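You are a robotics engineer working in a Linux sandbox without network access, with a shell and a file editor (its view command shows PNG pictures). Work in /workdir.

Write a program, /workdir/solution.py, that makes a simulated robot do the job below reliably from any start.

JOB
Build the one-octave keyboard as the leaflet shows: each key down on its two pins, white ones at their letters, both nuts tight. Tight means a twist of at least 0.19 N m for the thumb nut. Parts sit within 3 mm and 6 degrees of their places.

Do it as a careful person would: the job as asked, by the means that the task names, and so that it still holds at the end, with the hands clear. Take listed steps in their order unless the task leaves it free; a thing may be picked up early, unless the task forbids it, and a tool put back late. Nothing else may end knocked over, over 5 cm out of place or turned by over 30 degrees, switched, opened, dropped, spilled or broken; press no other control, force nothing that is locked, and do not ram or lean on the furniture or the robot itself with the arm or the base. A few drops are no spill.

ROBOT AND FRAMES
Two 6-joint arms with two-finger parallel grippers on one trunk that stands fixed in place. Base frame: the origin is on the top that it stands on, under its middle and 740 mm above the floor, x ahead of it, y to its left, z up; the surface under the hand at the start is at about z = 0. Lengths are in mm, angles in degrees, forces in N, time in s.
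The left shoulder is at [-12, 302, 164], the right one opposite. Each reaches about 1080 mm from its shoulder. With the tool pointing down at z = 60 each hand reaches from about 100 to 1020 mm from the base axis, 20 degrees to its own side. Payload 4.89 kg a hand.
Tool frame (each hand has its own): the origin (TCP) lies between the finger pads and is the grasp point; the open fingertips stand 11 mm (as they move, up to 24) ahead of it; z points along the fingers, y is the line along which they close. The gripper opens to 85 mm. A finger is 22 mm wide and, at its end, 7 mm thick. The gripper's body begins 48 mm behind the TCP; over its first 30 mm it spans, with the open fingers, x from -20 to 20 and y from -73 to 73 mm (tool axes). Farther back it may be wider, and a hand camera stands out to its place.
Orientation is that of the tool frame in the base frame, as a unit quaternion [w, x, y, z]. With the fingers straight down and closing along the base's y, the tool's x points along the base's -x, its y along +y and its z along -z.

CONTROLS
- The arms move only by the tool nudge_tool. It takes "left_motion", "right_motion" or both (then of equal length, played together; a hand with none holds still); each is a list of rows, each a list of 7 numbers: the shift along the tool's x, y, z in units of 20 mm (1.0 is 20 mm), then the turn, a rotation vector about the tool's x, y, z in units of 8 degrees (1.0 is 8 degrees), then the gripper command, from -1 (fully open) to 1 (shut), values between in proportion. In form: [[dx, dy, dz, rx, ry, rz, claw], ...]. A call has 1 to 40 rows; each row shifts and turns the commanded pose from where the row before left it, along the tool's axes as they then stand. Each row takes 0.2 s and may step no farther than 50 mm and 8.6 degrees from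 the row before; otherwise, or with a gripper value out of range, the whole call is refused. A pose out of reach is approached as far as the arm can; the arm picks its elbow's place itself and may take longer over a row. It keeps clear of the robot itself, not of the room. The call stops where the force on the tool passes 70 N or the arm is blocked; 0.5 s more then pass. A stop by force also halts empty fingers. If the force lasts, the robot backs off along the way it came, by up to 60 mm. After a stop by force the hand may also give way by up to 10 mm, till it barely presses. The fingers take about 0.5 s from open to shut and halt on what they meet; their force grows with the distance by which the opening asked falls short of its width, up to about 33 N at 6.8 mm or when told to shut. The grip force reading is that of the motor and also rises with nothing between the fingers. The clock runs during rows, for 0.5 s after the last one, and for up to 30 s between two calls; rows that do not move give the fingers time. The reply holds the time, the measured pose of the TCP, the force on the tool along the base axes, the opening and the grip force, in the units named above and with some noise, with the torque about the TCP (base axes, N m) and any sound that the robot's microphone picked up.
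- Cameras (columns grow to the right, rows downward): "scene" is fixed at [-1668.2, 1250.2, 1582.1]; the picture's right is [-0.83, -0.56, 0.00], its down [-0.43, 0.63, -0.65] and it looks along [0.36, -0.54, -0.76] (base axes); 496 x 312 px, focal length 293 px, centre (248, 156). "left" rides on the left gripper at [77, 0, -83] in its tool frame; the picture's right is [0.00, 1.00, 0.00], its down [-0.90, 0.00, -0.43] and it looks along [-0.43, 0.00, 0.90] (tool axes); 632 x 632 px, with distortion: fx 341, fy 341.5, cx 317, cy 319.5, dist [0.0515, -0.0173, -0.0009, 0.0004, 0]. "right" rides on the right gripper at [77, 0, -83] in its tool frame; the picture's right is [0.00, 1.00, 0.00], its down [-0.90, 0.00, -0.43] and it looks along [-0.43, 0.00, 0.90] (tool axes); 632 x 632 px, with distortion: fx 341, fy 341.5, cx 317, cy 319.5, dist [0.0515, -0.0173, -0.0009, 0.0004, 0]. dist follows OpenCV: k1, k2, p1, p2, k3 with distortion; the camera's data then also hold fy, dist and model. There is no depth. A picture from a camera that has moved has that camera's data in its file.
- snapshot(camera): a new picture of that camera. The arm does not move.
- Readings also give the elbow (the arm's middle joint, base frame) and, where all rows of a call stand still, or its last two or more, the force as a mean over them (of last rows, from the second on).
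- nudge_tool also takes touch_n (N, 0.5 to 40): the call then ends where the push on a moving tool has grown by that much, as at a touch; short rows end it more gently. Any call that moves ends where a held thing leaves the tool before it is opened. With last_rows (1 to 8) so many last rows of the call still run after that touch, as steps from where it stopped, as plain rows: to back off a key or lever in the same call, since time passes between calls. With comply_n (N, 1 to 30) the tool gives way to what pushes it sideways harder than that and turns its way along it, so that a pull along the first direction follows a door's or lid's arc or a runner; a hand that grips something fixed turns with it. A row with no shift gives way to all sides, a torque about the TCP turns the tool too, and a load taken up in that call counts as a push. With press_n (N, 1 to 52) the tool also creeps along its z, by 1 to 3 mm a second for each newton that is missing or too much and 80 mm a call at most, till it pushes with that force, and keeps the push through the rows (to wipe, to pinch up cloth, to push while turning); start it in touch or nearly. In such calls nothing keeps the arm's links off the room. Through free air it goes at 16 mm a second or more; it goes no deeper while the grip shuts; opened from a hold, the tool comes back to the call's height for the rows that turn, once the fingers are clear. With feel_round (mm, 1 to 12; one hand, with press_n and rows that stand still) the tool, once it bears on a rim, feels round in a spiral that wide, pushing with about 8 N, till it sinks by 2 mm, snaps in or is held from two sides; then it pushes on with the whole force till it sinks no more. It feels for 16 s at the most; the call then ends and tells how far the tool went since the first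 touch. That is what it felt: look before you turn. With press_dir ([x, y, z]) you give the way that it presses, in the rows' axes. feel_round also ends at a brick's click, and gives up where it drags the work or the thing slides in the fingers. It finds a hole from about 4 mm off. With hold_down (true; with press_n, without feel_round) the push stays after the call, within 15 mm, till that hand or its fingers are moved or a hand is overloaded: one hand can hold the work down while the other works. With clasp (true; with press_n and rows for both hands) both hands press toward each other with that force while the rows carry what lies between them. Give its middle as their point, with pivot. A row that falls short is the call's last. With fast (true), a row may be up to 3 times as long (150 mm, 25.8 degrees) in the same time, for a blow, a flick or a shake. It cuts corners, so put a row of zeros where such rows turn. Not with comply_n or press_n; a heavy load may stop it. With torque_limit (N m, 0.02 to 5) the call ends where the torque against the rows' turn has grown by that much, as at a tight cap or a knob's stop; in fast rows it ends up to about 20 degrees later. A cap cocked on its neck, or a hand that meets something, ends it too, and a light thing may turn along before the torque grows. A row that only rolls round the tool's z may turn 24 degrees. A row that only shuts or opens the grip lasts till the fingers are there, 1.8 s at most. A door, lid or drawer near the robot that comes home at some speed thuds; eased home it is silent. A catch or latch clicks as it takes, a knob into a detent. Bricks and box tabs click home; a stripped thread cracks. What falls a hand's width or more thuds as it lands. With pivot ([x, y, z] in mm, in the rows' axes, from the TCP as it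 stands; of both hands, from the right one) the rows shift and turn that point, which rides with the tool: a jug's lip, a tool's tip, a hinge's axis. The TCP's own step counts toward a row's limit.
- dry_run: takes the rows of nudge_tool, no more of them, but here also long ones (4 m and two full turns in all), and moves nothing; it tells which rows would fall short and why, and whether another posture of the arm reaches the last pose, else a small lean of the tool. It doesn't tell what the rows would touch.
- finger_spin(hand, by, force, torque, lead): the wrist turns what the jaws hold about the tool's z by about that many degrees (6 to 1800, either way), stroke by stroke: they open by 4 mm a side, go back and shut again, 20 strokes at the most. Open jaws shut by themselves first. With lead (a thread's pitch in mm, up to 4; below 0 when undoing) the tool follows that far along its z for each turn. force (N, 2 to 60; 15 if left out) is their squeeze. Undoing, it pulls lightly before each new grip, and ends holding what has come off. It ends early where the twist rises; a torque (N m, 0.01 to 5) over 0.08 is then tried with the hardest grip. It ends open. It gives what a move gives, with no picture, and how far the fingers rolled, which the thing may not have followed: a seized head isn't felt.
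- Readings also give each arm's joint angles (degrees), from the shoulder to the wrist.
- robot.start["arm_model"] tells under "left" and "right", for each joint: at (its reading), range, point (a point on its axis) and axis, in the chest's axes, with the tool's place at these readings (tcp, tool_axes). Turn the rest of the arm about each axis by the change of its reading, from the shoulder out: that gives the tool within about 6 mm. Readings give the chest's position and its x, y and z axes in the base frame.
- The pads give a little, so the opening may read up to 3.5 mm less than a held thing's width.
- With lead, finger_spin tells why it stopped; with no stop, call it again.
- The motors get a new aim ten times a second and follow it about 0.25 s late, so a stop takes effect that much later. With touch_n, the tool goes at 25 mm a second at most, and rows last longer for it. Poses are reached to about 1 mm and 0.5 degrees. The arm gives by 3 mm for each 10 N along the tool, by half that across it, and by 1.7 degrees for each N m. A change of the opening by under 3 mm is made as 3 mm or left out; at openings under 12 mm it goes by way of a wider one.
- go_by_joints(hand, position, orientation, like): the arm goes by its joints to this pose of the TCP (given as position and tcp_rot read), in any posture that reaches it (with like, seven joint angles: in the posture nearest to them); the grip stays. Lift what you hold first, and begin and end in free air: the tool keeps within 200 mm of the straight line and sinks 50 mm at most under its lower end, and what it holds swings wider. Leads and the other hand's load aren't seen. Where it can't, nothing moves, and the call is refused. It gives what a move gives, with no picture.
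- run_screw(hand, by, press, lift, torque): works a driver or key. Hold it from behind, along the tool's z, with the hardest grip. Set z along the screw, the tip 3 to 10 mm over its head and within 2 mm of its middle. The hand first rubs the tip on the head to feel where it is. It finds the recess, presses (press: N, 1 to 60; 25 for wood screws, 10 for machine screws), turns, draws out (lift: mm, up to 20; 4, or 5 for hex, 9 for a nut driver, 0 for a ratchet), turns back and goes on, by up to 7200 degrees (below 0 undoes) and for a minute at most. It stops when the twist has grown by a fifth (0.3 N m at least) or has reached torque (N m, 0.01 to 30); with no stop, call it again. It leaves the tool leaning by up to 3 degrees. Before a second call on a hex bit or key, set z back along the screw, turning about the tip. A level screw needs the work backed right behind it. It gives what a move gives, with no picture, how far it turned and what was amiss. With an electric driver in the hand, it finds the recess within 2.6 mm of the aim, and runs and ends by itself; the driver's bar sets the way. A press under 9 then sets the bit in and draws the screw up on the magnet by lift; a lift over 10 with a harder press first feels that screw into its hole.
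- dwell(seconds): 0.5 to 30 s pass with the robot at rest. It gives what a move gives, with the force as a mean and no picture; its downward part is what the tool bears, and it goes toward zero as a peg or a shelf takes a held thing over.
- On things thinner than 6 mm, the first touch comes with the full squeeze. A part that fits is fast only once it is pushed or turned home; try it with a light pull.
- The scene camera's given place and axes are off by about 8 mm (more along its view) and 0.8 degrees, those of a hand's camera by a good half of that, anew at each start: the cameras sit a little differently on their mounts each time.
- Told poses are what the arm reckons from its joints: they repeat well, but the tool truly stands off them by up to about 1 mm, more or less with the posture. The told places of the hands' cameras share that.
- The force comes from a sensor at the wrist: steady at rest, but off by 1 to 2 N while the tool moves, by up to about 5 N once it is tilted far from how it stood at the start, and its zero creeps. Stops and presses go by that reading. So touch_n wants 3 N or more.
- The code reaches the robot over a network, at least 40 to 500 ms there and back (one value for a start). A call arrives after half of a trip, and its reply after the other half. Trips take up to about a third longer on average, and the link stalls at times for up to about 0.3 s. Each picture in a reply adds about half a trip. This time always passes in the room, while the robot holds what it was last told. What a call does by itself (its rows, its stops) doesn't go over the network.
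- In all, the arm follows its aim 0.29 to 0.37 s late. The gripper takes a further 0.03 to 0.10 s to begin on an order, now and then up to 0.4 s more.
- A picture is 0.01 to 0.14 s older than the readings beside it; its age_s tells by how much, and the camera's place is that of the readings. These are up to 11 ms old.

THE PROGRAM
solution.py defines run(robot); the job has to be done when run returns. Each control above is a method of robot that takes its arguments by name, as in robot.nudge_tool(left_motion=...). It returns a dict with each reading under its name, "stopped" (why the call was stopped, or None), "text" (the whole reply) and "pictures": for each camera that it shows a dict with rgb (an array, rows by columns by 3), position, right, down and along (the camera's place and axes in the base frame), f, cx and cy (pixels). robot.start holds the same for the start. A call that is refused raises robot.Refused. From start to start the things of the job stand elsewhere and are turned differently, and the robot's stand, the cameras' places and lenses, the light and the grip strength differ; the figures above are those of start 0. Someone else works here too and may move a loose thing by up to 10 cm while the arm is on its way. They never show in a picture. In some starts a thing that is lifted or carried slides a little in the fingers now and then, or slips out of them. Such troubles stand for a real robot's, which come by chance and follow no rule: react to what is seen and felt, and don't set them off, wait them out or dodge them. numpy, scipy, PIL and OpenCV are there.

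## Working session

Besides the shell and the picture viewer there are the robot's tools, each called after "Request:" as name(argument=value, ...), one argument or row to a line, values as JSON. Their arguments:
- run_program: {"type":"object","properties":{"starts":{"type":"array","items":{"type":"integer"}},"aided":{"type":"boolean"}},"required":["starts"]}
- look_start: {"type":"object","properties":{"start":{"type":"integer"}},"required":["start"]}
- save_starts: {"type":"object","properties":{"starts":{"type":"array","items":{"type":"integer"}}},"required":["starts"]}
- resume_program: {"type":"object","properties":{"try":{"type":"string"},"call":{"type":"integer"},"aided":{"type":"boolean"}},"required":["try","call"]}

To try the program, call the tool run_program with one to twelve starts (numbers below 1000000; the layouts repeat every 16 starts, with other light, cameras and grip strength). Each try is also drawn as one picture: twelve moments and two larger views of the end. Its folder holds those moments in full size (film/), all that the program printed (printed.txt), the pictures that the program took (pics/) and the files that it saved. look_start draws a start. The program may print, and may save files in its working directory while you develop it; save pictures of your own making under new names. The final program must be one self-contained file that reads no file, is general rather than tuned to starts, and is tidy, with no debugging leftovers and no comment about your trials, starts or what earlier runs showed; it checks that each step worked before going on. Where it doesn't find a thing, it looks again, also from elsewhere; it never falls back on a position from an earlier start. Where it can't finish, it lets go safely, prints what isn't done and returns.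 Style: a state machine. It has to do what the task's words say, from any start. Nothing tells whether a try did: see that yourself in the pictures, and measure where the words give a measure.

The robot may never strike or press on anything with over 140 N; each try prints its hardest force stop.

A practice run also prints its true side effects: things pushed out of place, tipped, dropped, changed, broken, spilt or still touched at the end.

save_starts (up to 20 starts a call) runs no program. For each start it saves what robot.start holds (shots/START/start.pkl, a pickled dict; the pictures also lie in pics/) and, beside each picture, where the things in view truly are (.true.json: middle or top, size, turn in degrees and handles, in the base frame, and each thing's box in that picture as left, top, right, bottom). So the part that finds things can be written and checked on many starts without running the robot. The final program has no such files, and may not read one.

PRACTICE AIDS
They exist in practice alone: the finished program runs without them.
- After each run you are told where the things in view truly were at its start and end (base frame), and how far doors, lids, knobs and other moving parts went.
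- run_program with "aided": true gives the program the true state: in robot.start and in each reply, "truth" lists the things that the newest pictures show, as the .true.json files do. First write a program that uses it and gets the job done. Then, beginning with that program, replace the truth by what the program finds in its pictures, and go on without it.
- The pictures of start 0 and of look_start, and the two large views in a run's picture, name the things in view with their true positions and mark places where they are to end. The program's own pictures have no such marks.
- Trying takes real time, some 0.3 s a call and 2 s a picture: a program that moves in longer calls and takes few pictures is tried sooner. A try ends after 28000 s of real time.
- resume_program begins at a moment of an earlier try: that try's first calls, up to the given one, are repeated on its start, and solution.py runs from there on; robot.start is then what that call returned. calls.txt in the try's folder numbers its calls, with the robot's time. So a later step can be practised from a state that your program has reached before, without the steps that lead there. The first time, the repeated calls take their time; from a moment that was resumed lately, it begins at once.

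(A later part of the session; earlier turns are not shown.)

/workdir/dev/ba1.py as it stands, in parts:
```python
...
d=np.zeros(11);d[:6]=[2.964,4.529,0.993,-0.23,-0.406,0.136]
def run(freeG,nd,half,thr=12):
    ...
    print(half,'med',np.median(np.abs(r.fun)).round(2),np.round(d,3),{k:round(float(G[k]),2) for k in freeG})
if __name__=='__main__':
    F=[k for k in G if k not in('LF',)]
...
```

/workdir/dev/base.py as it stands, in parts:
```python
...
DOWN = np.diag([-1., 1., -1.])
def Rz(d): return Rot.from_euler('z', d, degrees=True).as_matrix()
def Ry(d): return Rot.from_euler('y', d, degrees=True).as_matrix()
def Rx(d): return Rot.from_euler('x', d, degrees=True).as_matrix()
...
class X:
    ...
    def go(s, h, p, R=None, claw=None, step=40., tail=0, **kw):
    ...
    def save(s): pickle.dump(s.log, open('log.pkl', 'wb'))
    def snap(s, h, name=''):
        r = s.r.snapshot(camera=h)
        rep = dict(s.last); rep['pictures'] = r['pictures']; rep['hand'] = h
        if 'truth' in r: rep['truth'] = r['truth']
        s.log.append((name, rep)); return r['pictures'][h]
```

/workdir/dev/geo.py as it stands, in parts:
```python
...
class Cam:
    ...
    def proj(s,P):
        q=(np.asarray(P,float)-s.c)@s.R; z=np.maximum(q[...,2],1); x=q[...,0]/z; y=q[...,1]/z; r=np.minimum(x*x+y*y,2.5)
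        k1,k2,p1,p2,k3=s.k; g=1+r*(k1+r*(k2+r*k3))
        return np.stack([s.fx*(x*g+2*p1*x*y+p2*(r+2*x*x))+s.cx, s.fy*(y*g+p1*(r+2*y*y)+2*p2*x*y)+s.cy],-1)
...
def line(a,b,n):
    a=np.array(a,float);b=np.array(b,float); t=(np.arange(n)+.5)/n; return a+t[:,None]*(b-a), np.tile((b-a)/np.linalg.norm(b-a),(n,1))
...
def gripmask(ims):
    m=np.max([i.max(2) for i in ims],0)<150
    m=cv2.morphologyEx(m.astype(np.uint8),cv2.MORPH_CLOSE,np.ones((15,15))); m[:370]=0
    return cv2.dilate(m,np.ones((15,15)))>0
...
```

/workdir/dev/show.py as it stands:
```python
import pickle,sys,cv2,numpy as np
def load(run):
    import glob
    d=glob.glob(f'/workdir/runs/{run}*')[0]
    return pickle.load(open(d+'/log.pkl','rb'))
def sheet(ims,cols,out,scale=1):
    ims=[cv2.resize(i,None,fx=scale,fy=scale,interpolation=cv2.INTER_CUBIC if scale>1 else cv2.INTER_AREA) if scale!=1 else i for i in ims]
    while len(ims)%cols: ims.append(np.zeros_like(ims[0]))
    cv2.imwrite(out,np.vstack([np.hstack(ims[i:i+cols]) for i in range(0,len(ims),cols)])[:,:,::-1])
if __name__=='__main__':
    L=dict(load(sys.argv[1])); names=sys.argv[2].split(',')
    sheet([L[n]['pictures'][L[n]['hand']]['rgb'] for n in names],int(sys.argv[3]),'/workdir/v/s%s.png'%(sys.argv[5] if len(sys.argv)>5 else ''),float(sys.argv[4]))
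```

Request:
run_program(
  starts=[0,1,2,3,5,6,7,9],
  aided=true,
)

```text
start 0: the program ran to its end; ended at 35 s after 29 calls; force stops 0; side effects: none; picture: runs/006_start0/film.png
truly, at the start (base frame, mm): key frame middle [307.0, -79.0, 39.0], turned -89.0 degrees; note c key middle [313.0, -291.0, 9.0], turned -89.0 degrees; sharp key middle [337.0, 87.0, 15.0], turned -90.0 degrees; note d key middle [297.0, -500.0, 9.0], turned -93.0 degrees; sharp key middle [348.0, 116.0, 15.0], turned -90.0 degrees; note e key middle [376.0, -375.0, 9.0], turned -90.0 degrees; note f key middle [308.0, -235.0, 9.0], turned -87.0 degrees; sharp key middle [332.0, 155.0, 15.0], turned -90.0 degrees; note g key middle [272.0, -550.0, 9.0], turned -89.0 degrees; sharp key middle [342.0, 190.0, 15.0], turned -92.0 degrees; note a key middle [296.0, -334.0, 9.0], turned 90.0 degrees; sharp key middle [358.0, 239.0, 15.0], turned -89.0 degrees; note b key middle [383.0, -437.0, 9.0], turned -85.0 degrees; felt rail middle [383.0, 297.0, 7.0], turned -179.0 degrees; stop rail middle [301.0, 371.0, 7.0], turned -174.0 degrees; keyboard leaflet middle [628.0, -71.0, 133.0], turned -90.0 degrees
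truly, at the end (base frame, mm): key frame middle [307.0, -79.0, 39.0], turned -89.0 degrees; note c key middle [313.0, -291.0, 9.0], turned -89.0 degrees; sharp key middle [337.0, 87.0, 15.0], turned -90.0 degrees; sharp key middle [348.0, 116.0, 15.0], turned -90.0 degrees; note e key middle [376.0, -375.0, 9.0], turned -90.0 degrees; note f key middle [308.0, -235.0, 9.0], turned -87.0 degrees; sharp key middle [332.0, 155.0, 15.0], turned -90.0 degrees; sharp key middle [342.0, 190.0, 15.0], turned -92.0 degrees; note a key middle [296.0, -334.0, 9.0], turned 90.0 degrees; sharp key middle [358.0, 239.0, 15.0], turned -89.0 degrees; note b key middle [383.0, -437.0, 9.0], turned -85.0 degrees; felt rail middle [383.0, 297.0, 7.0], turned -179.0 degrees; stop rail middle [301.0, 371.0, 7.0], turned -174.0 degrees; thumb nut middle [190.0, 85.0, 7.0], turned 152.0 degrees; thumb nut middle [202.0, 218.0, 7.0], turned -135.0 degrees; keyboard leaflet middle [628.0, -71.0, 133.0], turned -90.0 degrees

start 1: the program ran to its end; ended at 39 s after 30 calls; force stops 0; side effects: none; picture: runs/006_start1/film.png
truly, at the start (base frame, mm): key frame middle [299.0, -296.0, 39.0], turned -90.0 degrees; note c key middle [335.0, -486.0, 9.0], turned -90.0 degrees; sharp key middle [250.0, -137.0, 15.0], turned 83.0 degrees; note d key middle [195.0, -699.0, 9.0], turned -82.0 degrees; sharp key middle [302.0, -80.0, 15.0], turned -92.0 degrees; note e key middle [335.0, -587.0, 9.0], turned -90.0 degrees; note f key middle [321.0, -445.0, 9.0], turned -90.0 degrees; sharp key middle [364.0, -35.0, 15.0], turned -90.0 degrees; note g key middle [345.0, -765.0, 9.0], turned 91.0 degrees; sharp key middle [184.0, 4.0, 15.0], turned -87.0 degrees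; note a key middle [254.0, -544.0, 9.0], turned -88.0 degrees; sharp key middle [418.0, 28.0, 15.0], turned -91.0 degrees; note b key middle [337.0, -633.0, 9.0], turned -89.0 degrees; felt rail middle [266.0, 105.0, 7.0], turned 164.0 degrees; stop rail middle [281.0, 177.0, 7.0], turned -3.0 degrees; keyboard leaflet middle [622.0, -277.0, 133.0], turned -91.0 degrees
truly, at the end (base frame, mm): key frame middle [299.0, -296.0, 39.0], turned -90.0 degrees; note c key middle [335.0, -486.0, 9.0], turned -90.0 degrees; sharp key middle [250.0, -137.0, 15.0], turned 83.0 degrees; note d key middle [195.0, -699.0, 9.0], turned -82.0 degrees; sharp key middle [302.0, -80.0, 15.0], turned -92.0 degrees; sharp key middle [364.0, -35.0, 15.0], turned -90.0 degrees; sharp key middle [184.0, 4.0, 15.0], turned -87.0 degrees; sharp key middle [418.0, 28.0, 15.0], turned -91.0 degrees; felt rail middle [266.0, 105.0, 7.0], turned 164.0 degrees; stop rail middle [281.0, 177.0, 7.0], turned -3.0 degrees; keyboard leaflet middle [622.0, -277.0, 133.0], turned -91.0 degrees; orange patch lead middle [343.0, 320.0, 3.0]; blue patch lead middle [343.0, 238.0, 3.0]; yellow patch lead middle [343.0, 402.0, 3.0]; orange plug middle [229.0, 299.0, 7.0], turned 79.0 degrees; blue plug middle [229.0, 259.0, 7.0], turned 59.0 degrees

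start 2: the program ran to its end; ended at 51 s after 30 calls; force stops 0; side effects: none; picture: runs/006_start2/film.png
truly, at the start (base frame, mm): key frame middle [288.0, -288.0, 39.0], turned -89.0 degrees; note c key middle [293.0, -485.0, 9.0], turned -91.0 degrees; sharp key middle [294.0, -122.0, 15.0], turned -89.0 degrees; note d key middle [210.0, -718.0, 9.0], turned -96.0 degrees; sharp key middle [284.0, -85.0, 15.0], turned -94.0 degrees; note e key middle [321.0, -585.0, 9.0], turned -90.0 degrees; note f key middle [321.0, -445.0, 9.0], turned -90.0 degrees; sharp key middle [366.0, -43.0, 15.0], turned -92.0 degrees; note g key middle [234.0, -775.0, 9.0], turned -91.0 degrees; sharp key middle [386.0, -4.0, 15.0], turned -91.0 degrees; note a key middle [321.0, -538.0, 9.0], turned -90.0 degrees; sharp key middle [366.0, 42.0, 15.0], turned -93.0 degrees; note b key middle [341.0, -625.0, 9.0], turned -91.0 degrees; felt rail middle [284.0, 93.0, 7.0], turned 179.0 degrees; stop rail middle [285.0, 151.0, 7.0], turned 11.0 degrees; keyboard leaflet middle [632.0, -173.0, 133.0], turned -89.0 degrees
truly, at the end (base frame, mm): key frame middle [288.0, -288.0, 39.0], turned -89.0 degrees; sharp key middle [294.0, -122.0, 15.0], turned -89.0 degrees; sharp key middle [284.0, -85.0, 15.0], turned -94.0 degrees; sharp key middle [366.0, -43.0, 15.0], turned -92.0 degrees; note g key middle [234.0, -775.0, 9.0], turned -91.0 degrees; sharp key middle [386.0, -4.0, 15.0], turned -91.0 degrees; sharp key middle [366.0, 42.0, 15.0], turned -93.0 degrees; felt rail middle [284.0, 93.0, 7.0], turned 179.0 degrees; stop rail middle [285.0, 151.0, 7.0], turned 11.0 degrees; keyboard leaflet middle [632.0, -173.0, 133.0], turned -89.0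 degrees; orange patch lead middle [343.0, 320.0, 3.0]; blue patch lead middle [343.0, 238.0, 3.0]; yellow patch lead middle [343.0, 402.0, 3.0]; orange plug middle [229.0, 299.0, 7.0], turned 79.0 degrees; orange plug middle [229.0, 341.0, 7.0], turned 73.0 degrees; blue plug middle [229.0, 259.0, 7.0], turned 59.0 degrees

start 3: the program ran to its end; ended at 42 s after 30 calls; force stops 0; side effects: none; picture: runs/006_start3/film.png
truly, at the start (base frame, mm): key frame middle [350.0, -190.0, 39.0], turned -88.0 degrees; note c key middle [330.0, -399.0, 9.0], turned -91.0 degrees; sharp key middle [304.0, -20.0, 15.0], turned -83.0 degrees; note d key middle [300.0, -595.0, 9.0], turned -90.0 degrees; sharp key middle [360.0, 27.0, 15.0], turned -87.0 degrees; note e key middle [322.0, -485.0, 9.0], turned -88.0 degrees; note f key middle [313.0, -344.0, 9.0], turned -90.0 degrees; sharp key middle [348.0, 57.0, 15.0], turned -90.0 degrees; note g key middle [345.0, -671.0, 9.0], turned -80.0 degrees; sharp key middle [366.0, 101.0, 15.0], turned -91.0 degrees; note a key middle [321.0, -438.0, 9.0], turned -90.0 degrees; sharp key middle [350.0, 137.0, 15.0], turned -89.0 degrees; note b key middle [267.0, -542.0, 9.0], turned -89.0 degrees; felt rail middle [251.0, 190.0, 7.0], turned -177.0 degrees; stop rail middle [398.0, 266.0, 7.0], turned -177.0 degrees; keyboard leaflet middle [622.0, -197.0, 133.0], turned -89.0 degrees
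truly, at the end (base frame, mm): key frame middle [350.0, -190.0, 39.0], turned -88.0 degrees; sharp key middle [304.0, -20.0, 15.0], turned -83.0 degrees; sharp key middle [360.0, 27.0, 15.0], turned -87.0 degrees; note e key middle [322.0, -485.0, 9.0], turned -88.0 degrees; sharp key middle [348.0, 57.0, 15.0], turned -90.0 degrees; note g key middle [345.0, -671.0, 9.0], turned -80.0 degrees; sharp key middle [366.0, 101.0, 15.0], turned -91.0 degrees; note a key middle [321.0, -438.0, 9.0], turned -90.0 degrees; sharp key middle [350.0, 137.0, 15.0], turned -89.0 degrees; felt rail middle [251.0, 190.0, 7.0], turned -177.0 degrees; stop rail middle [398.0, 266.0, 7.0], turned -177.0 degrees; blue patch lead middle [343.0, 338.0, 3.0]; keyboard leaflet middle [622.0, -197.0, 133.0], turned -89.0 degrees; orange patch lead middle [343.0, 420.0, 3.0]; blue plug middle [229.0, 317.0, 7.0], turned 81.0 degrees; blue plug middle [229.0, 359.0, 7.0], turned 59.0 degrees

start 5: the program ran to its end; ended at 38 s after 30 calls; force stops 0; side effects: none; picture: runs/006_start5/film.png
truly, at the start (base frame, mm): key frame middle [318.0, -183.0, 39.0], turned -89.0 degrees; note c key middle [415.0, -397.0, 9.0], turned -90.0 degrees; sharp key middle [345.0, -29.0, 15.0], turned -87.0 degrees; note d key middle [314.0, -607.0, 9.0], turned -86.0 degrees; sharp key middle [358.0, 18.0, 15.0], turned -94.0 degrees; note e key middle [371.0, -494.0, 9.0], turned 88.0 degrees; note f key middle [344.0, -347.0, 9.0], turned -85.0 degrees; sharp key middle [333.0, 53.0, 15.0], turned -90.0 degrees; note g key middle [359.0, -660.0, 9.0], turned -87.0 degrees; sharp key middle [401.0, 94.0, 15.0], turned -88.0 degrees; note a key middle [386.0, -448.0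, 9.0], turned -91.0 degrees; sharp key middle [271.0, 138.0, 15.0], turned -87.0 degrees; note b key middle [321.0, -535.0, 9.0], turned -90.0 degrees; felt rail middle [354.0, 204.0, 7.0], turned -179.0 degrees; stop rail middle [207.0, 254.0, 7.0], turned 178.0 degrees; keyboard leaflet middle [606.0, -150.0, 133.0], turned -89.0 degrees
truly, at the end (base frame, mm): key frame middle [318.0, -183.0, 39.0], turned -89.0 degrees; note c key middle [415.0, -397.0, 9.0], turned -90.0 degrees; sharp key middle [345.0, -29.0, 15.0], turned -87.0 degrees; note d key middle [314.0, -607.0, 9.0], turned -86.0 degrees; sharp key middle [358.0, 18.0, 15.0], turned -94.0 degrees; note e key middle [371.0, -494.0, 9.0], turned 88.0 degrees; note f key middle [344.0, -347.0, 9.0], turned -85.0 degrees; sharp key middle [333.0, 53.0, 15.0], turned -90.0 degrees; sharp key middle [401.0, 94.0, 15.0], turned -88.0 degrees; note a key middle [386.0, -448.0, 9.0], turned -91.0 degrees; sharp key middle [271.0, 138.0, 15.0], turned -87.0 degrees; note b key middle [321.0, -535.0, 9.0], turned -90.0 degrees; felt rail middle [354.0, 204.0, 7.0], turned -179.0 degrees; stop rail middle [207.0, 254.0, 7.0], turned 178.0 degrees; keyboard leaflet middle [606.0, -150.0, 133.0], turned -89.0 degrees; blue patch lead middle [343.0, 338.0, 3.0]

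start 6: the program ran to its end; ended at 36 s after 29 calls; force stops 0; side effects: none; picture: runs/006_start6/film.png
truly, at the start (base frame, mm): key frame middle [349.0, -26.0, 39.0], turned -90.0 degrees; note c key middle [273.0, -240.0, 9.0], turned -89.0 degrees; sharp key middle [381.0, 131.0, 15.0], turned -93.0 degrees; note d key middle [322.0, -450.0, 9.0], turned -87.0 degrees; note e key middle [326.0, -333.0, 9.0], turned -87.0 degrees; note f key middle [259.0, -184.0, 9.0], turned -86.0 degrees; sharp key middle [333.0, 211.0, 15.0], turned -93.0 degrees; note g key middle [399.0, -505.0, 9.0], turned 92.0 degrees; sharp key middle [348.0, 248.0, 15.0], turned -90.0 degrees; note a key middle [321.0, -288.0, 9.0], turned -90.0 degrees; sharp key middle [246.0, 281.0, 15.0], turned 93.0 degrees; note b key middle [379.0, -392.0, 9.0], turned -87.0 degrees; felt rail middle [231.0, 362.0, 7.0], turned -3.0 degrees; stop rail middle [264.0, 410.0, 7.0], turned 179.0 degrees; keyboard leaflet middle [615.0, -54.0, 133.0], turned -89.0 degrees
truly, at the end (base frame, mm): key frame middle [349.0, -26.0, 39.0], turned -90.0 degrees; note c key middle [273.0, -240.0, 9.0], turned -89.0 degrees; sharp key middle [381.0, 131.0, 15.0], turned -93.0 degrees; sharp key middle [234.0, 173.0, 15.0], turned -89.0 degrees; note f key middle [259.0, -184.0, 9.0], turned -86.0 degrees; sharp key middle [333.0, 211.0, 15.0], turned -93.0 degrees; sharp key middle [348.0, 248.0, 15.0], turned -90.0 degrees; sharp key middle [246.0, 281.0, 15.0], turned 93.0 degrees; felt rail middle [231.0, 362.0, 7.0], turned -3.0 degrees; stop rail middle [264.0, 410.0, 7.0], turned 179.0 degrees; keyboard leaflet middle [615.0, -54.0, 133.0], turned -89.0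 degrees; blue patch lead middle [343.0, 488.0, 3.0]; blue plug middle [229.0, 467.0, 7.0], turned 81.0 degrees; blue plug middle [229.0, 509.0, 7.0], turned 59.0 degrees; orange patch lead middle [343.0, 570.0, 3.0]; orange plug middle [229.0, 549.0, 7.0], turned 79.0 degrees
right go [ 210 -170  330] err [ 31.2 -13.8  -2.3] stopped in row 5 (right hand): the arm was blocked (forearm on something outside); the commanded pose is now the measured one

start 7: the program ran to its end; ended at 45 s after 29 calls; force stops 0; side effects: none; picture: runs/006_start7/film.png
truly, at the start (base frame, mm): key frame middle [348.0, -384.0, 39.0], turned -83.0 degrees; note c key middle [280.0, -586.0, 9.0], turned -91.0 degrees; sharp key middle [348.0, -225.0, 15.0], turned -90.0 degrees; note d key middle [316.0, -792.0, 9.0], turned -89.0 degrees; sharp key middle [347.0, -191.0, 15.0], turned 91.0 degrees; note e key middle [321.0, -686.0, 9.0], turned -92.0 degrees; note f key middle [321.0, -545.0, 9.0], turned -90.0 degrees; sharp key middle [373.0, -146.0, 15.0], turned -86.0 degrees; note g key middle [454.0, -870.0, 9.0], turned -79.0 degrees; sharp key middle [442.0, -101.0, 15.0], turned -85.0 degrees; note a key middle [331.0, -636.0, 9.0], turned -92.0 degrees; sharp key middle [354.0, -54.0, 15.0], turned -94.0 degrees; note b key middle [207.0, -737.0, 9.0], turned -89.0 degrees; felt rail middle [369.0, 2.0, 7.0], turned 177.0 degrees; stop rail middle [161.0, 56.0, 7.0], turned 3.0 degrees; blue patch lead middle [343.0, 138.0, 3.0]
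truly, at the end (base frame, mm): key frame middle [348.0, -384.0, 39.0], turned -83.0 degrees; sharp key middle [348.0, -225.0, 15.0], turned -90.0 degrees; note d key middle [316.0, -792.0, 9.0], turned -89.0 degrees; sharp key middle [347.0, -191.0, 15.0], turned 91.0 degrees; sharp key middle [373.0, -146.0, 15.0], turned -86.0 degrees; note g key middle [454.0, -870.0, 9.0], turned -79.0 degrees; sharp key middle [442.0, -101.0, 15.0], turned -85.0 degrees; sharp key middle [354.0, -54.0, 15.0], turned -94.0 degrees; note b key middle [207.0, -737.0, 9.0], turned -89.0 degrees; felt rail middle [369.0, 2.0, 7.0], turned 177.0 degrees; stop rail middle [161.0, 56.0, 7.0], turned 3.0 degrees; yellow patch lead middle [343.0, 302.0, 3.0]; keyboard leaflet middle [627.0, -373.0, 133.0], turned -90.0 degrees; orange patch lead middle [343.0, 220.0, 3.0]; blue patch lead middle [343.0, 138.0, 3.0]; yellow plug middle [229.0, 281.0, 7.0], turned 79.0 degrees

start 9: the program ran to its end; ended at 42 s after 29 calls; force stops 0; side effects: none; picture: runs/006_start9/film.png
truly, at the start (base frame, mm): key frame middle [332.0, -474.0, 39.0], turned -87.0 degrees; note c key middle [287.0, -678.0, 9.0], turned -92.0 degrees; sharp key middle [348.0, -325.0, 15.0], turned -90.0 degrees; note d key middle [335.0, -887.0, 9.0], turned -90.0 degrees; sharp key middle [298.0, -286.0, 15.0], turned -84.0 degrees; note e key middle [196.0, -785.0, 9.0], turned -85.0 degrees; note f key middle [237.0, -633.0, 9.0], turned -88.0 degrees; sharp key middle [334.0, -235.0, 15.0], turned -91.0 degrees; note g key middle [375.0, -957.0, 9.0], turned 99.0 degrees; sharp key middle [257.0, -198.0, 15.0], turned -92.0 degrees; note a key middle [347.0, -727.0,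 9.0], turned -92.0 degrees; sharp key middle [342.0, -160.0, 15.0], turned 85.0 degrees; note b key middle [206.0, -843.0, 9.0], turned -87.0 degrees; felt rail middle [333.0, -114.0, 7.0], turned 176.0 degrees; stop rail middle [376.0, -34.0, 7.0], turned -179.0 degrees; thumb nut middle [124.0, -309.0, 7.0], turned 90.0 degrees
truly, at the end (base frame, mm): key frame middle [332.0, -474.0, 39.0], turned -87.0 degrees; note c key middle [287.0, -678.0, 9.0], turned -92.0 degrees; sharp key middle [348.0, -325.0, 15.0], turned -90.0 degrees; note d key middle [335.0, -887.0, 9.0], turned -90.0 degrees; sharp key middle [298.0, -286.0, 15.0], turned -84.0 degrees; note e key middle [196.0, -785.0, 9.0], turned -85.0 degrees; note f key middle [237.0, -633.0, 9.0], turned -88.0 degrees; sharp key middle [334.0, -235.0, 15.0], turned -91.0 degrees; sharp key middle [257.0, -198.0, 15.0], turned -92.0 degrees; note a key middle [347.0, -727.0, 9.0], turned -92.0 degrees; sharp key middle [342.0, -160.0, 15.0], turned 85.0 degrees; note b key middle [206.0, -843.0, 9.0], turned -87.0 degrees; felt rail middle [333.0, -114.0, 7.0], turned 176.0 degrees; stop rail middle [376.0, -34.0, 7.0], turned -179.0 degrees; thumb nut middle [106.0, -190.0, 7.0], turned 16.0 degrees; blue patch lead middle [343.0, 38.0, 3.0]
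```

```bash
ls /workdir/runs
```

```text
002_start1
003_start4
004_start4
005_start4
006_start0
006_start1
006_start2
006_start3
006_start5
006_start6
006_start7
006_start9
```

```bash
cd /workdir/dev; python3 - <<'EOF'
from show import *
import glob
ims=[]
for s in (6,9):
    L=dict(load(f'006_start{s}'))
    ims+=[L[n]['pictures'][L[n]['hand']]['rgb'] for n in ('R0','R2','L1')]
sheet(ims,3,'../v/s1.png',0.9)
ims=[]
for s in (0,1,2,3,5,6,7,9):
    p=pickle.load(open(f'../shots/{s}/start.pkl','rb'))['pictures']['scene']
    from geo import *
    p=dict(p,fy=p['f'],dist=[0]*5); c=Cam(p); u=c.proj([100,0,350]).astype(int); print(s,p['position'],p['f'],p['rgb'].shape)
    im=cv2.copyMakeBorder(p['rgb'],100,100,100,100,0)
    ims.append(cv2.resize(im[u[1]+100-80:u[1]+180,u[0]+20:u[0]+180],None,fx=2.7,fy=2.7,interpolation=cv2.INTER_CUBIC))
sheet(ims,4,'../v/s2.png')
EOF
```

```text
0 [-1668.2  1250.2  1582.1] 293.4 (312, 496, 3)
1 [-1538.6  1058.2  1191.9] 276.2 (312, 496, 3)
2 [-975.3 1858.9 1596. ] 400.2 (312, 496, 3)
3 [-962.7 2782.6 1218. ] 428.6 (312, 496, 3)
5 [-710.5 1945.1  995.6] 355.1 (312, 496, 3)
6 [-756.4 1545.  1307.9] 313.8 (312, 496, 3)
7 [-1639.6  1247.2  1427.7] 357.1 (312, 496, 3)
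9 [-93.7 -47.8 849.5] 219.2 (312, 496, 3)
```

View /workdir/v/s1.png

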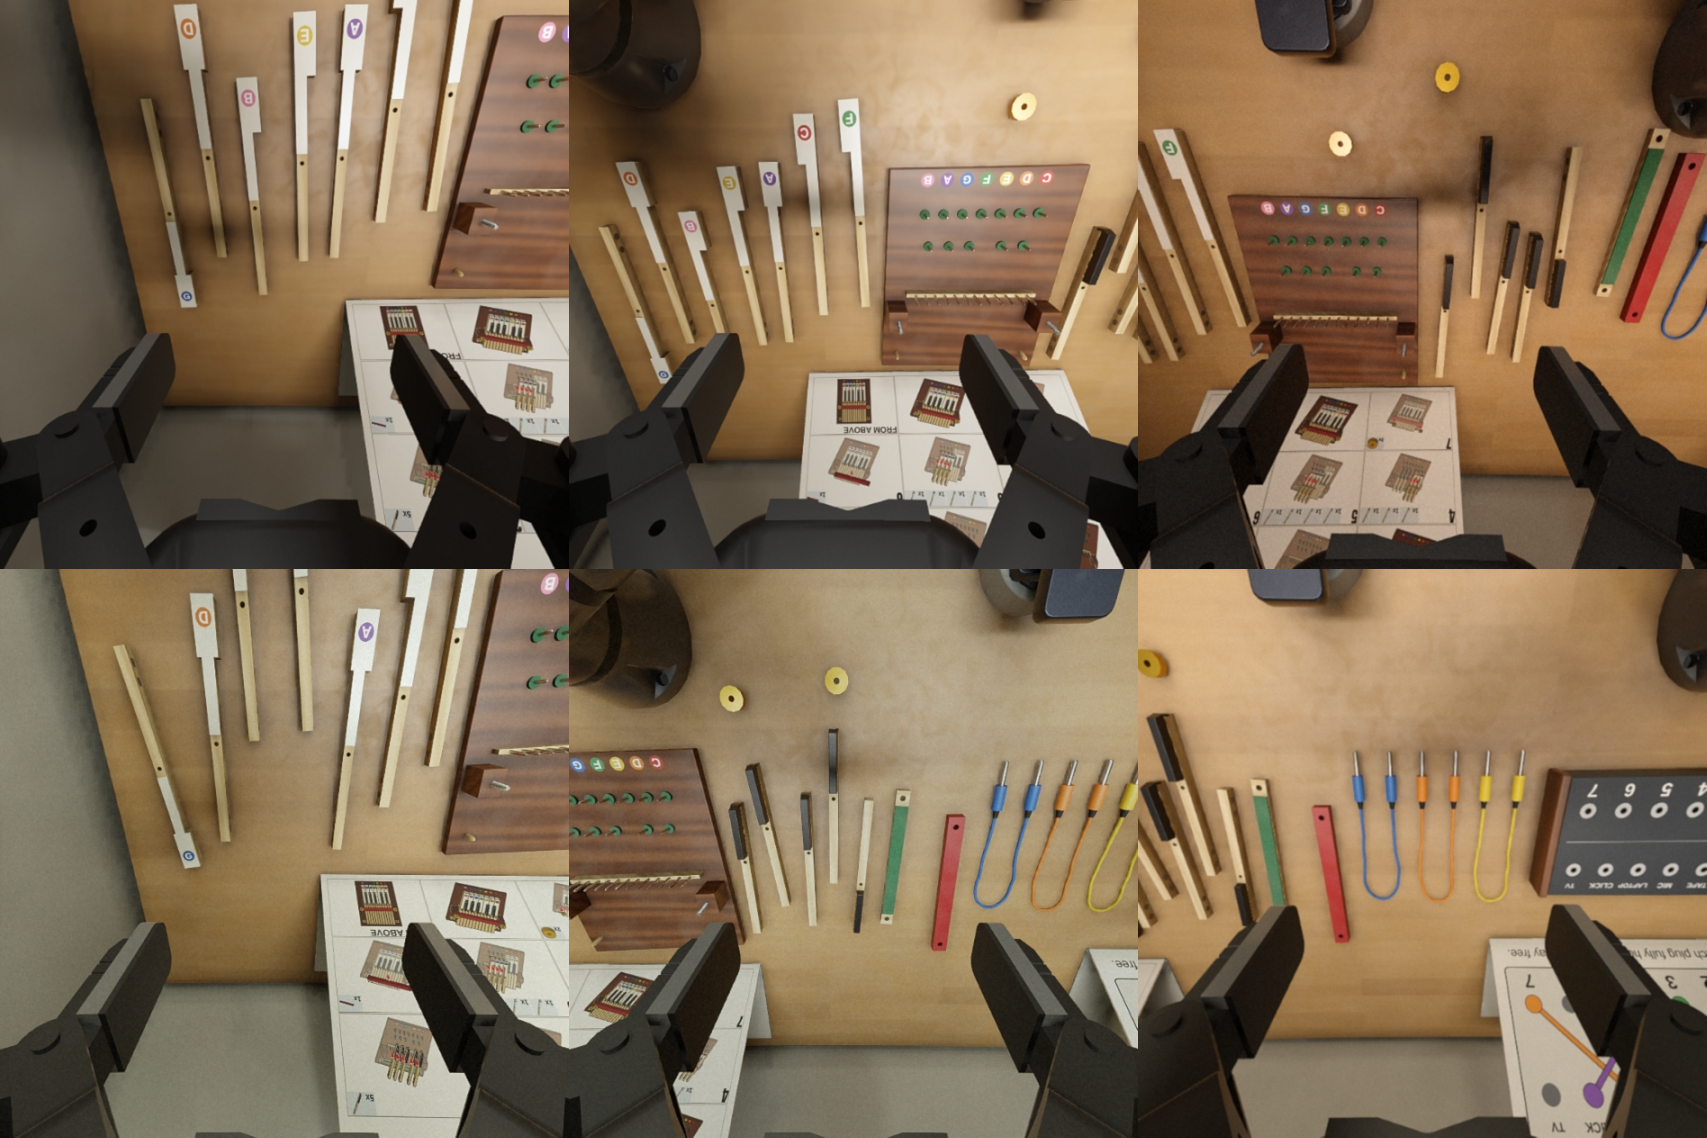

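View /workdir/v/s2.png

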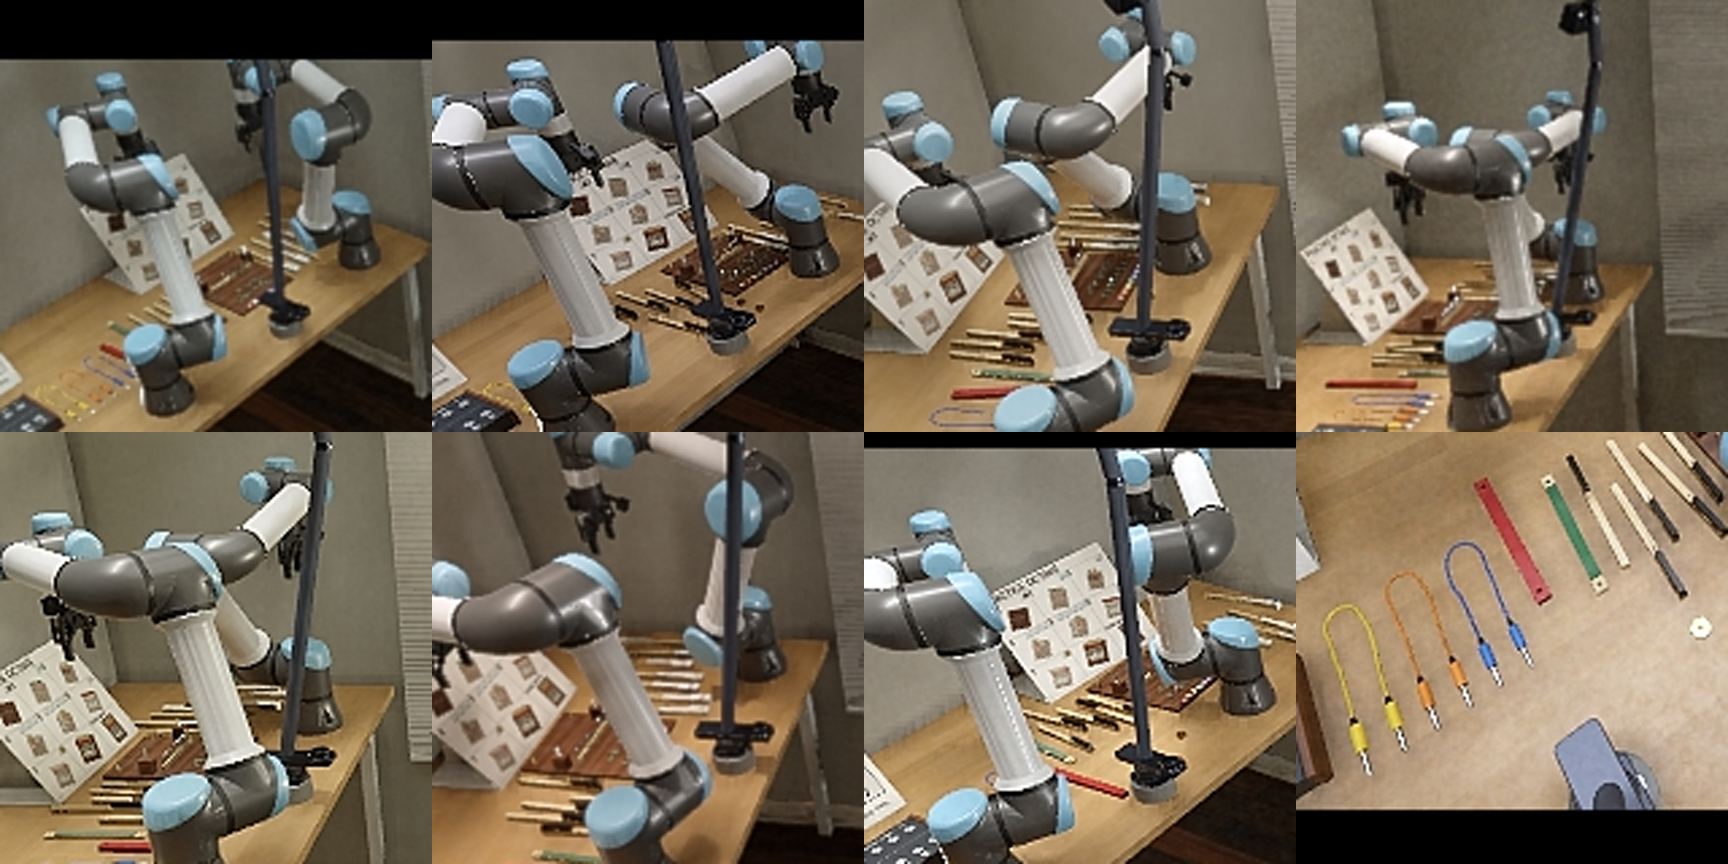

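```bash
cd /workdir/dev; cat > m3.py <<'EOF'
from show import *; from geo import *
import ba1
def calib(pics,x,y,yaw):
    ba1.pics=pics; ba1.imgs=[cv2.GaussianBlur(p['rgb'].astype(np.float32),(0,0),0.7) for p in pics]; ba1.mask=gripmask([p['rgb'] for p in pics])
    G,_=pickle.load(open('ba1.pkl','rb')); ba1.G.update(G); ba1.G.update(x=x+1,y=y,yaw=yaw,zb=16,zp=20,zr=30); ba1.d[:]=0
    for h in (16,12,8,5,3): ba1.run(['x','y','yaw'],6,h)
    return ba1.d.copy()
if __name__=='__main__':
    L=dict(load('004')); ba1.print=lambda *a:None
    dl=calib([L[n]['pictures']['left'] for n in 'abcdefg'],351,-95,0); print(dl.round(2),ba1.G['x'],ba1.G['y'])
    G,dr=pickle.load(open('ba1.pkl','rb'))
    def strip(n,d,c,yaw,z,L0=-150,L1=130,w=16,res=.16):
        cam=Cam(L[n]['pictures'][L[n]['hand']],d)
        V,U=np.meshgrid(np.arange(w,-w,-res),np.arange(L0,L1,res),indexing='ij')
        uv=cam.proj(np.stack([U,V,U*0+z],-1)@Rz(yaw).T+[*c,0]).astype(np.float32); im=cv2.remap(cam.rgb,uv[...,0],uv[...,1],cv2.INTER_CUBIC)
        for u in range(L0,L1,2):
            x=int(round((u-L0)/res)); cv2.line(im,(x,0),(x,14 if u%10==0 else 6),(0,0,255),1)
            if u%20==0: cv2.putText(im,str(u),(x-12,28),0,.45,(0,0,255),1)
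        for u in range(L0,L1,20):
            for v in range(-12,13,6): cv2.circle(im,(int(round((u-L0)/res)),int(round((w-v)/res))),1,(255,0,255),-1)
        return im
    def hole(n,d,uv,z): return Cam(L[n]['pictures'][L[n]['hand']],d).at([uv],z)[0,:2]
    hA=hole('o',dr,((1035.5-695)/1.1-.5,(1098.5-695)/1.1-.5),18); hS=hole('i',dl,(402.5/1.3-.5,(1163.5-822)/1.3-.5),18); hE=hole('m',dr,(324.5/1.1-.5,(940.5-695)/1.1-.5),18)
    print(hA,hS,hE)
    ims=[strip('n',dr,hA,0,18),strip('m',dr,hE,3,18),strip('h',dl,hS,0,18),strip('h',dl,hS,0,29),strip('l',dl,(351,298),-5,14),strip('l',dl,(305,363),3,14),strip('j',dl,(213,135),0,13)]
    sheet(ims,1,'../v/s1.png')
    for s,lead in ((0,438),(6,488),(9,38),(3,338)):
        M=dict(load(f'006_start{s}')); cam=Cam(M['R0']['pictures']['right']); out=[]
        for row in (60,160,260,330):
            r=cam.rgb[row].astype(float); k=np.argmax((r[:,0]-r[:,2])/(r[:,0]+20)>.33); out.append(cam.at([[k,row]],0)[0,:2].round())
        print(s,lead,out)
    M=dict(load('006_start6')); print(M['R2']['right_elbow'],M['R2']['right_joint angles'])
EOF
python3 m3.py
```

```text
[ 3.33 -1.2   1.76 -0.28  0.22  0.75  0.    0.    0.    0.    0.  ] 351.89832392012386 -95.25797320700542
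[ 380.14113168 -339.60310691] [341.53385787 121.29040305] [ 350.22677999 -390.78208455]
0 438 [array([ 224., -632.]), array([ 310., -632.]), array([ 419., -633.]), array([ 515., -633.])]
6 488 [array([ 225., -576.]), array([ 311., -576.]), array([ 420., -577.]), array([ 516., -578.])]
9 38 [array([  225., -1034.]), array([  311., -1033.]), array([  420., -1034.]), array([  516., -1034.])]
3 338 [array([ 226., -729.]), array([ 312., -729.]), array([ 421., -730.]), array([ 517., -730.])]
[-143.1, -511.1, 526.2] [25.9, -31.6, 0.0, 115.1, 83.3, 90.2, 26.8]
```

View /workdir/v/s1.png

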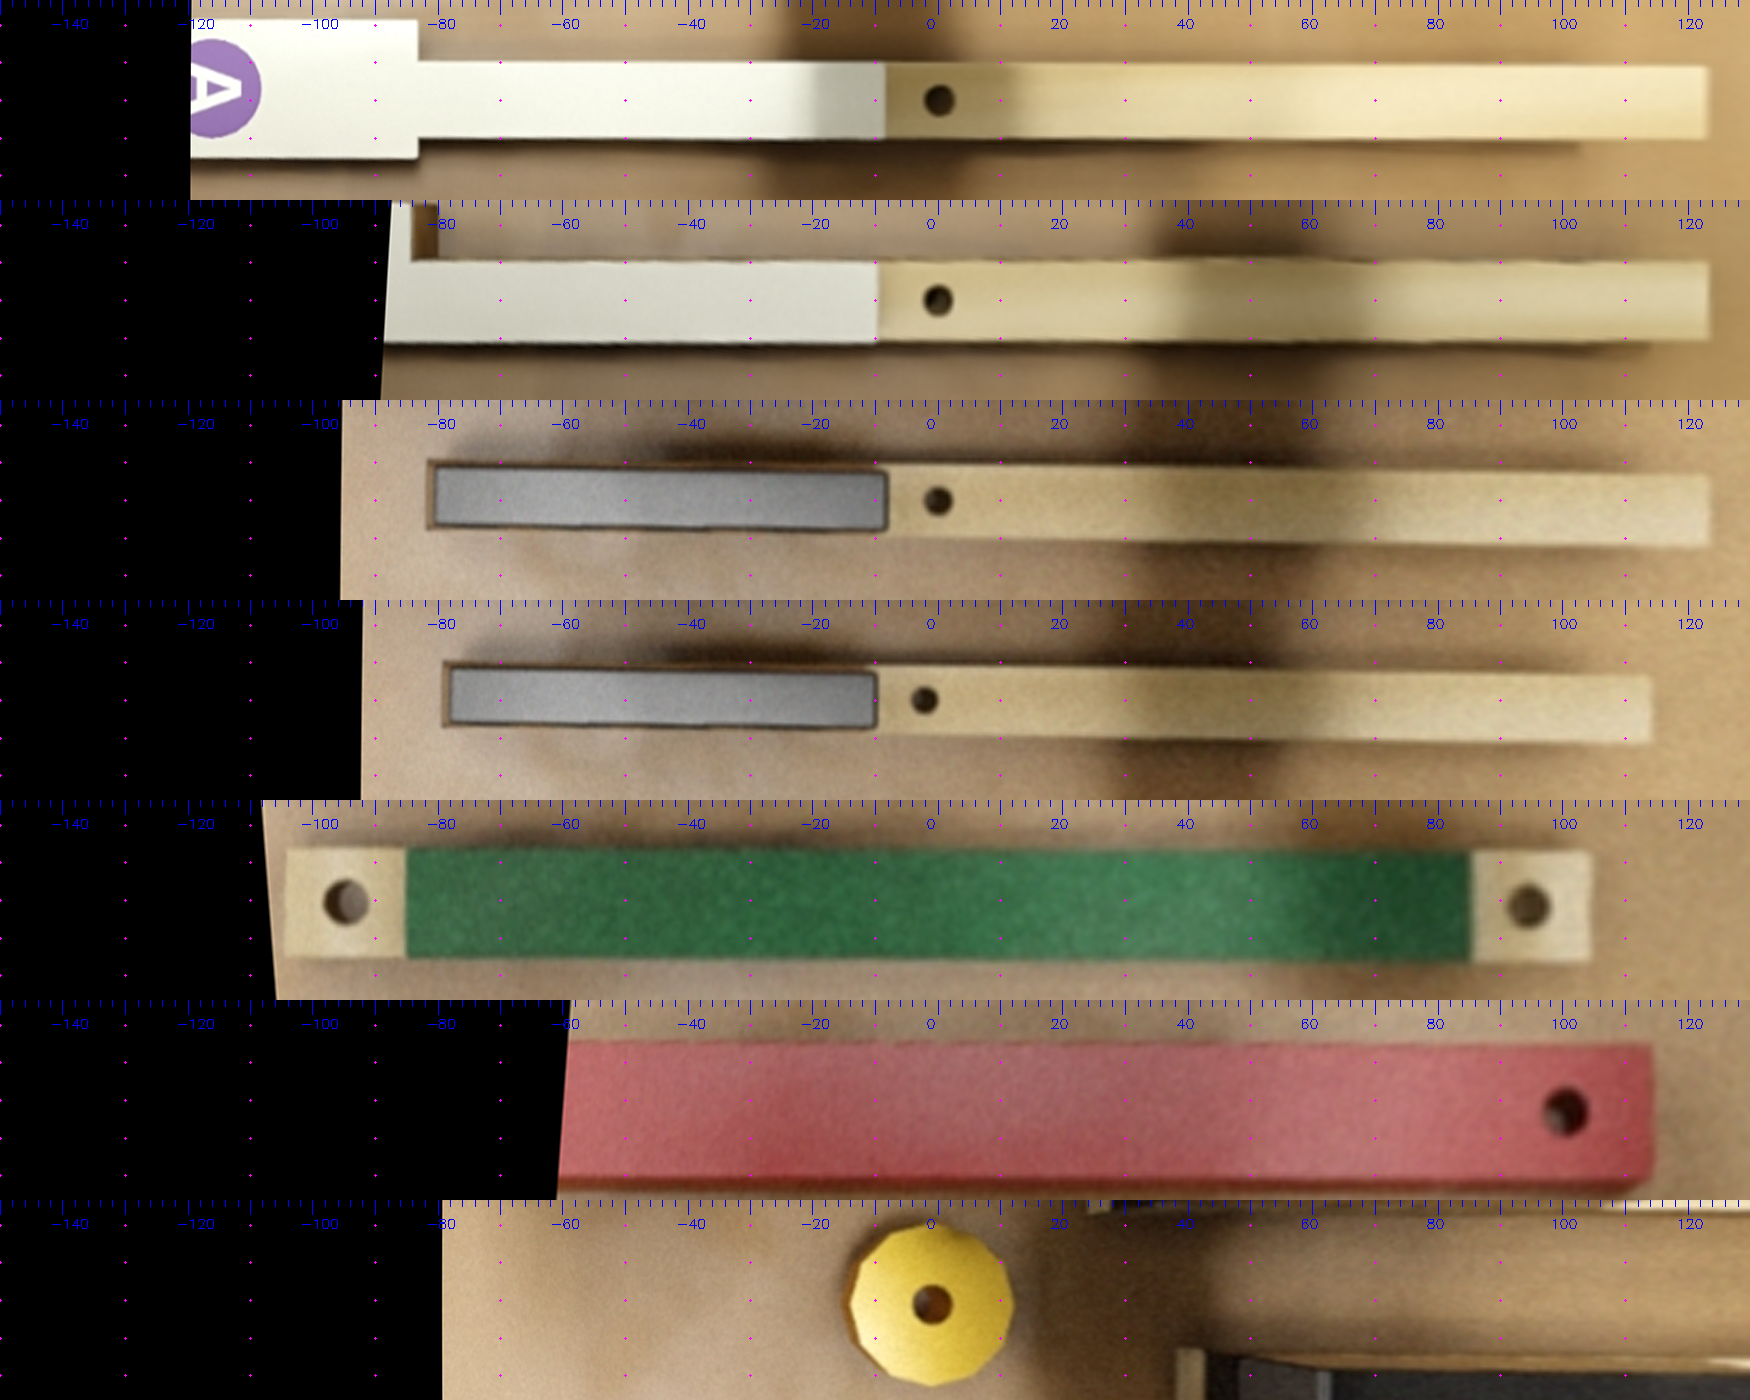

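```bash
cd /workdir; cat > dev/e4.py <<'EOF'
def run(robot):
    x = X(robot)
    T = robot.start['truth']
    c = np.array([350, -190, 0.])
    x.go('left', [380, 300, 350], DOWN)
    h = 'right'
    x.go(h, [330, -600, 330]); x.go(h, [380, -250, 330])
    for i, (p, yaw) in enumerate([((-20, 0, 150), 0), ((-10, -20, 150), 70), ((-10, 20, 150), -70), ((75, 0, 110), 0)]):
        x.go(h, c + p, Rz(yaw) @ DOWN); x.snap(h, 'C%d' % i)
    k = 0
    for tgt in ([330, -595], [360, 40], [260, 190], [400, 240]):
        for p, yaw in [((0, 0, 110), 0), ((100, 0, 110), 0), ((0, -20, 130), 60), ((40, 40, 130), -60)]:
            x.go(h, np.array([*tgt, 0]) + p, Rz(yaw) @ DOWN); x.snap(h, 'P%d' % k); k += 1
        if tgt[1] == 40: x.go('left', [420, 560, 350])
    x.go(h, [420, -400, 150], DOWN, claw=0.53)
    for w, y in ((20, -400), (12, -500)):
        x.go(h, [520, -520, 40], claw=1 - w / 42.5)
        r = x.go(h, [520, -520, 15], step=1, touch_n=3); print('table', r['right_position'], r['right_force'], r['right_gripper_width'], r['stopped'])
    x.go(h, [520, -520, 60], claw=0.53)
    x.go(h, [520, -640, 60]); x.snap(h, 'W')
    r = x.go(h, [520, -720, 60], step=2, touch_n=3); print('wall', r['right_position'], r['right_force'], r['right_gripper_width'], r['stopped'])
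    x.go(h, [520, -600, 100])
    x.go(h, [330, -595, 100], claw=0.5); x.snap(h, 'D0')
    x.go(h, [330, -595, 33]); x.snap(h, 'D1')
    r = x.go(h, [330, -595, 33], claw=1.0, tail=3); print(r['text']); x.snap(h, 'D2')
    x.go(h, [330, -595, 150]); x.snap(h, 'D3')
    x.go(h, [400, -150, 330]); x.snap(h, 'D4')
    x.go('left', [400, 140, 330], Rz(-90) @ Ry(-55) @ DOWN); x.snap('left', 'G0')
    x.go('right', [400, -100, 350], Rz(-90) @ DOWN); x.snap('left', 'G1')
    x.go('right', [400, -100, 380], Rx(75) @ DOWN); x.snap('left', 'G2')
    x.go('right', [500, -60, 380], Rx(75) @ DOWN); x.snap('left', 'G3'); x.snap(h, 'D5')
    x.save()
EOF
cat dev/base.py dev/e4.py > solution.py
```

```text
(no output)
```

Request:
run_program(
  starts=[3],
  aided=true,
)

```text
start 3: the program ran to its end; ended at 128 s after 90 calls; force stops 10, the hardest at 99 N; side effects: none; picture: runs/007_start3/film.png
truly, at the start (base frame, mm): key frame middle [350.0, -190.0, 39.0], turned -88.0 degrees; note c key middle [330.0, -399.0, 9.0], turned -91.0 degrees; sharp key middle [304.0, -20.0, 15.0], turned -83.0 degrees; note d key middle [300.0, -595.0, 9.0], turned -90.0 degrees; sharp key middle [360.0, 27.0, 15.0], turned -87.0 degrees; note e key middle [322.0, -485.0, 9.0], turned -88.0 degrees; note f key middle [313.0, -344.0, 9.0], turned -90.0 degrees; sharp key middle [348.0, 57.0, 15.0], turned -90.0 degrees; note g key middle [345.0, -671.0, 9.0], turned -80.0 degrees; sharp key middle [366.0, 101.0, 15.0], turned -91.0 degrees; note a key middle [321.0, -438.0, 9.0], turned -90.0 degrees; sharp key middle [350.0, 137.0, 15.0], turned -89.0 degrees; note b key middle [267.0, -542.0, 9.0], turned -89.0 degrees; felt rail middle [251.0, 190.0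, 7.0], turned -177.0 degrees; stop rail middle [398.0, 266.0, 7.0], turned -177.0 degrees; keyboard leaflet middle [622.0, -197.0, 133.0], turned -89.0 degrees
truly, at the end (base frame, mm): key frame middle [350.0, -190.0, 39.0], turned -88.0 degrees; note c key middle [330.0, -399.0, 9.0], turned -91.0 degrees; sharp key middle [304.0, -20.0, 15.0], turned -83.0 degrees; note d key middle [300.0, -595.0, 9.0], turned -90.0 degrees; sharp key middle [360.0, 27.0, 15.0], turned -87.0 degrees; note e key middle [322.0, -485.0, 9.0], turned -88.0 degrees; note f key middle [313.0, -344.0, 9.0], turned -90.0 degrees; sharp key middle [348.0, 57.0, 15.0], turned -90.0 degrees; note g key middle [341.0, -672.0, 9.0], turned -80.0 degrees; sharp key middle [366.0, 101.0, 15.0], turned -91.0 degrees; note a key middle [321.0, -438.0, 9.0], turned -90.0 degrees; sharp key middle [350.0, 137.0, 15.0], turned -89.0 degrees; note b key middle [267.0, -542.0, 9.0], turned -89.0 degrees; felt rail middle [251.0, 190.0, 7.0], turned -177.0 degrees; stop rail middle [398.0, 266.0, 7.0], turned -177.0 degrees; thumb nut middle [48.0, -128.0, 7.0], turned 49.0 degrees
on the row's line, as far along as the tool got
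wall [586.6, -316.2, 107.8] [-0.4, 3.1, -0.3] 20.1 stopped in row 2 (right hand): the force on the tool changed by as much as was asked; the commanded pose now lies on the row's line, as far along as the tool got
right go [ 520 -600  100] err [ 64.  274.4  17.7] stopped in row 3 (right hand): the force on the tool passed its limit at 79 N (the readings are from after the stop); the commanded pose is now the measured one
right go [ 330 -595  100] err [232.4 256.4  28.8] stopped in row 3 (right hand): the force on the tool passed its limit at 70 N (the readings are from after the stop); the commanded pose is now the measured one
right go [ 330 -595   33] err [211.3 244.2 102.2] stopped in row 3 (right hand): the force on the tool passed its limit at 81 N (the readings are from after the stop); the commanded pose is now the measured one
right go [ 330 -595   33] err [195.9 234.8 104.3] stopped in row 3 (right hand): the force on the tool passed its limit at 70 N (the readings are from after the stop); the commanded pose is now the measured one
time: 108.7
left_position: [420.3, 558.3, 349.0]
left_tcp_rot: [-0.001, 0.001, 1.0, 0.0]
left_force: [0.0, -0.1, 0.2]
left_ft_torque: [0.01, 0.0, 0.01]
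left_gripper_width: 85.3
left_gripper_force: 0.1
left_joint angles: [-41.3, -17.7, 0.0, 104.5, 86.8, 90.1, -41.3]
left_elbow: [-32.1, 329.0, 569.1]
right_position: [525.9, -360.2, 137.3]
right_tcp_rot: [-0.059, -0.305, 0.914, -0.259]
right_force: [-0.3, 5.9, 1.9]
right_ft_torque: [-0.57, -0.02, 0.01]
right_gripper_width: 0.0
right_gripper_force: 0.0
right_joint angles: [6.1, 8.2, 0.0, 119.4, 127.2, 120.9, -30.8]
right_elbow: [119.1, -406.9, 584.9]
right joints allow a turn about the tool's z of: [200.0, -140.0]
chest position: [0.0, 0.0, 163.8]
chest axes: [[1.0, -0.0001, 0.0], [0.0001, 1.0, -0.0001], [0.0, 0.0001, 1.0]]
stops so far: 9, the hardest at 83 N
stopped in row 3 (right hand): the force on the tool passed its limit at 70 N (the readings are from after the stop); the commanded pose is now the measured one
right go [ 330 -595  150] err [167.2 214.1   6.3] stopped in row 3 (right hand): the force on the tool passed its limit at 99 N (the readings are from after the stop); the commanded pose is now the measured one
right go [ 400 -150  330] err [-0.6 -3.9  4.8] None
right go [ 400 -100  350] err [-0.3 -4.2  6.9] None
right go [ 400 -100  380] err [-0.5 -4.9  7.3] None
right go [500 -60 380] err [-0.7 -5.1  7.3] None
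```

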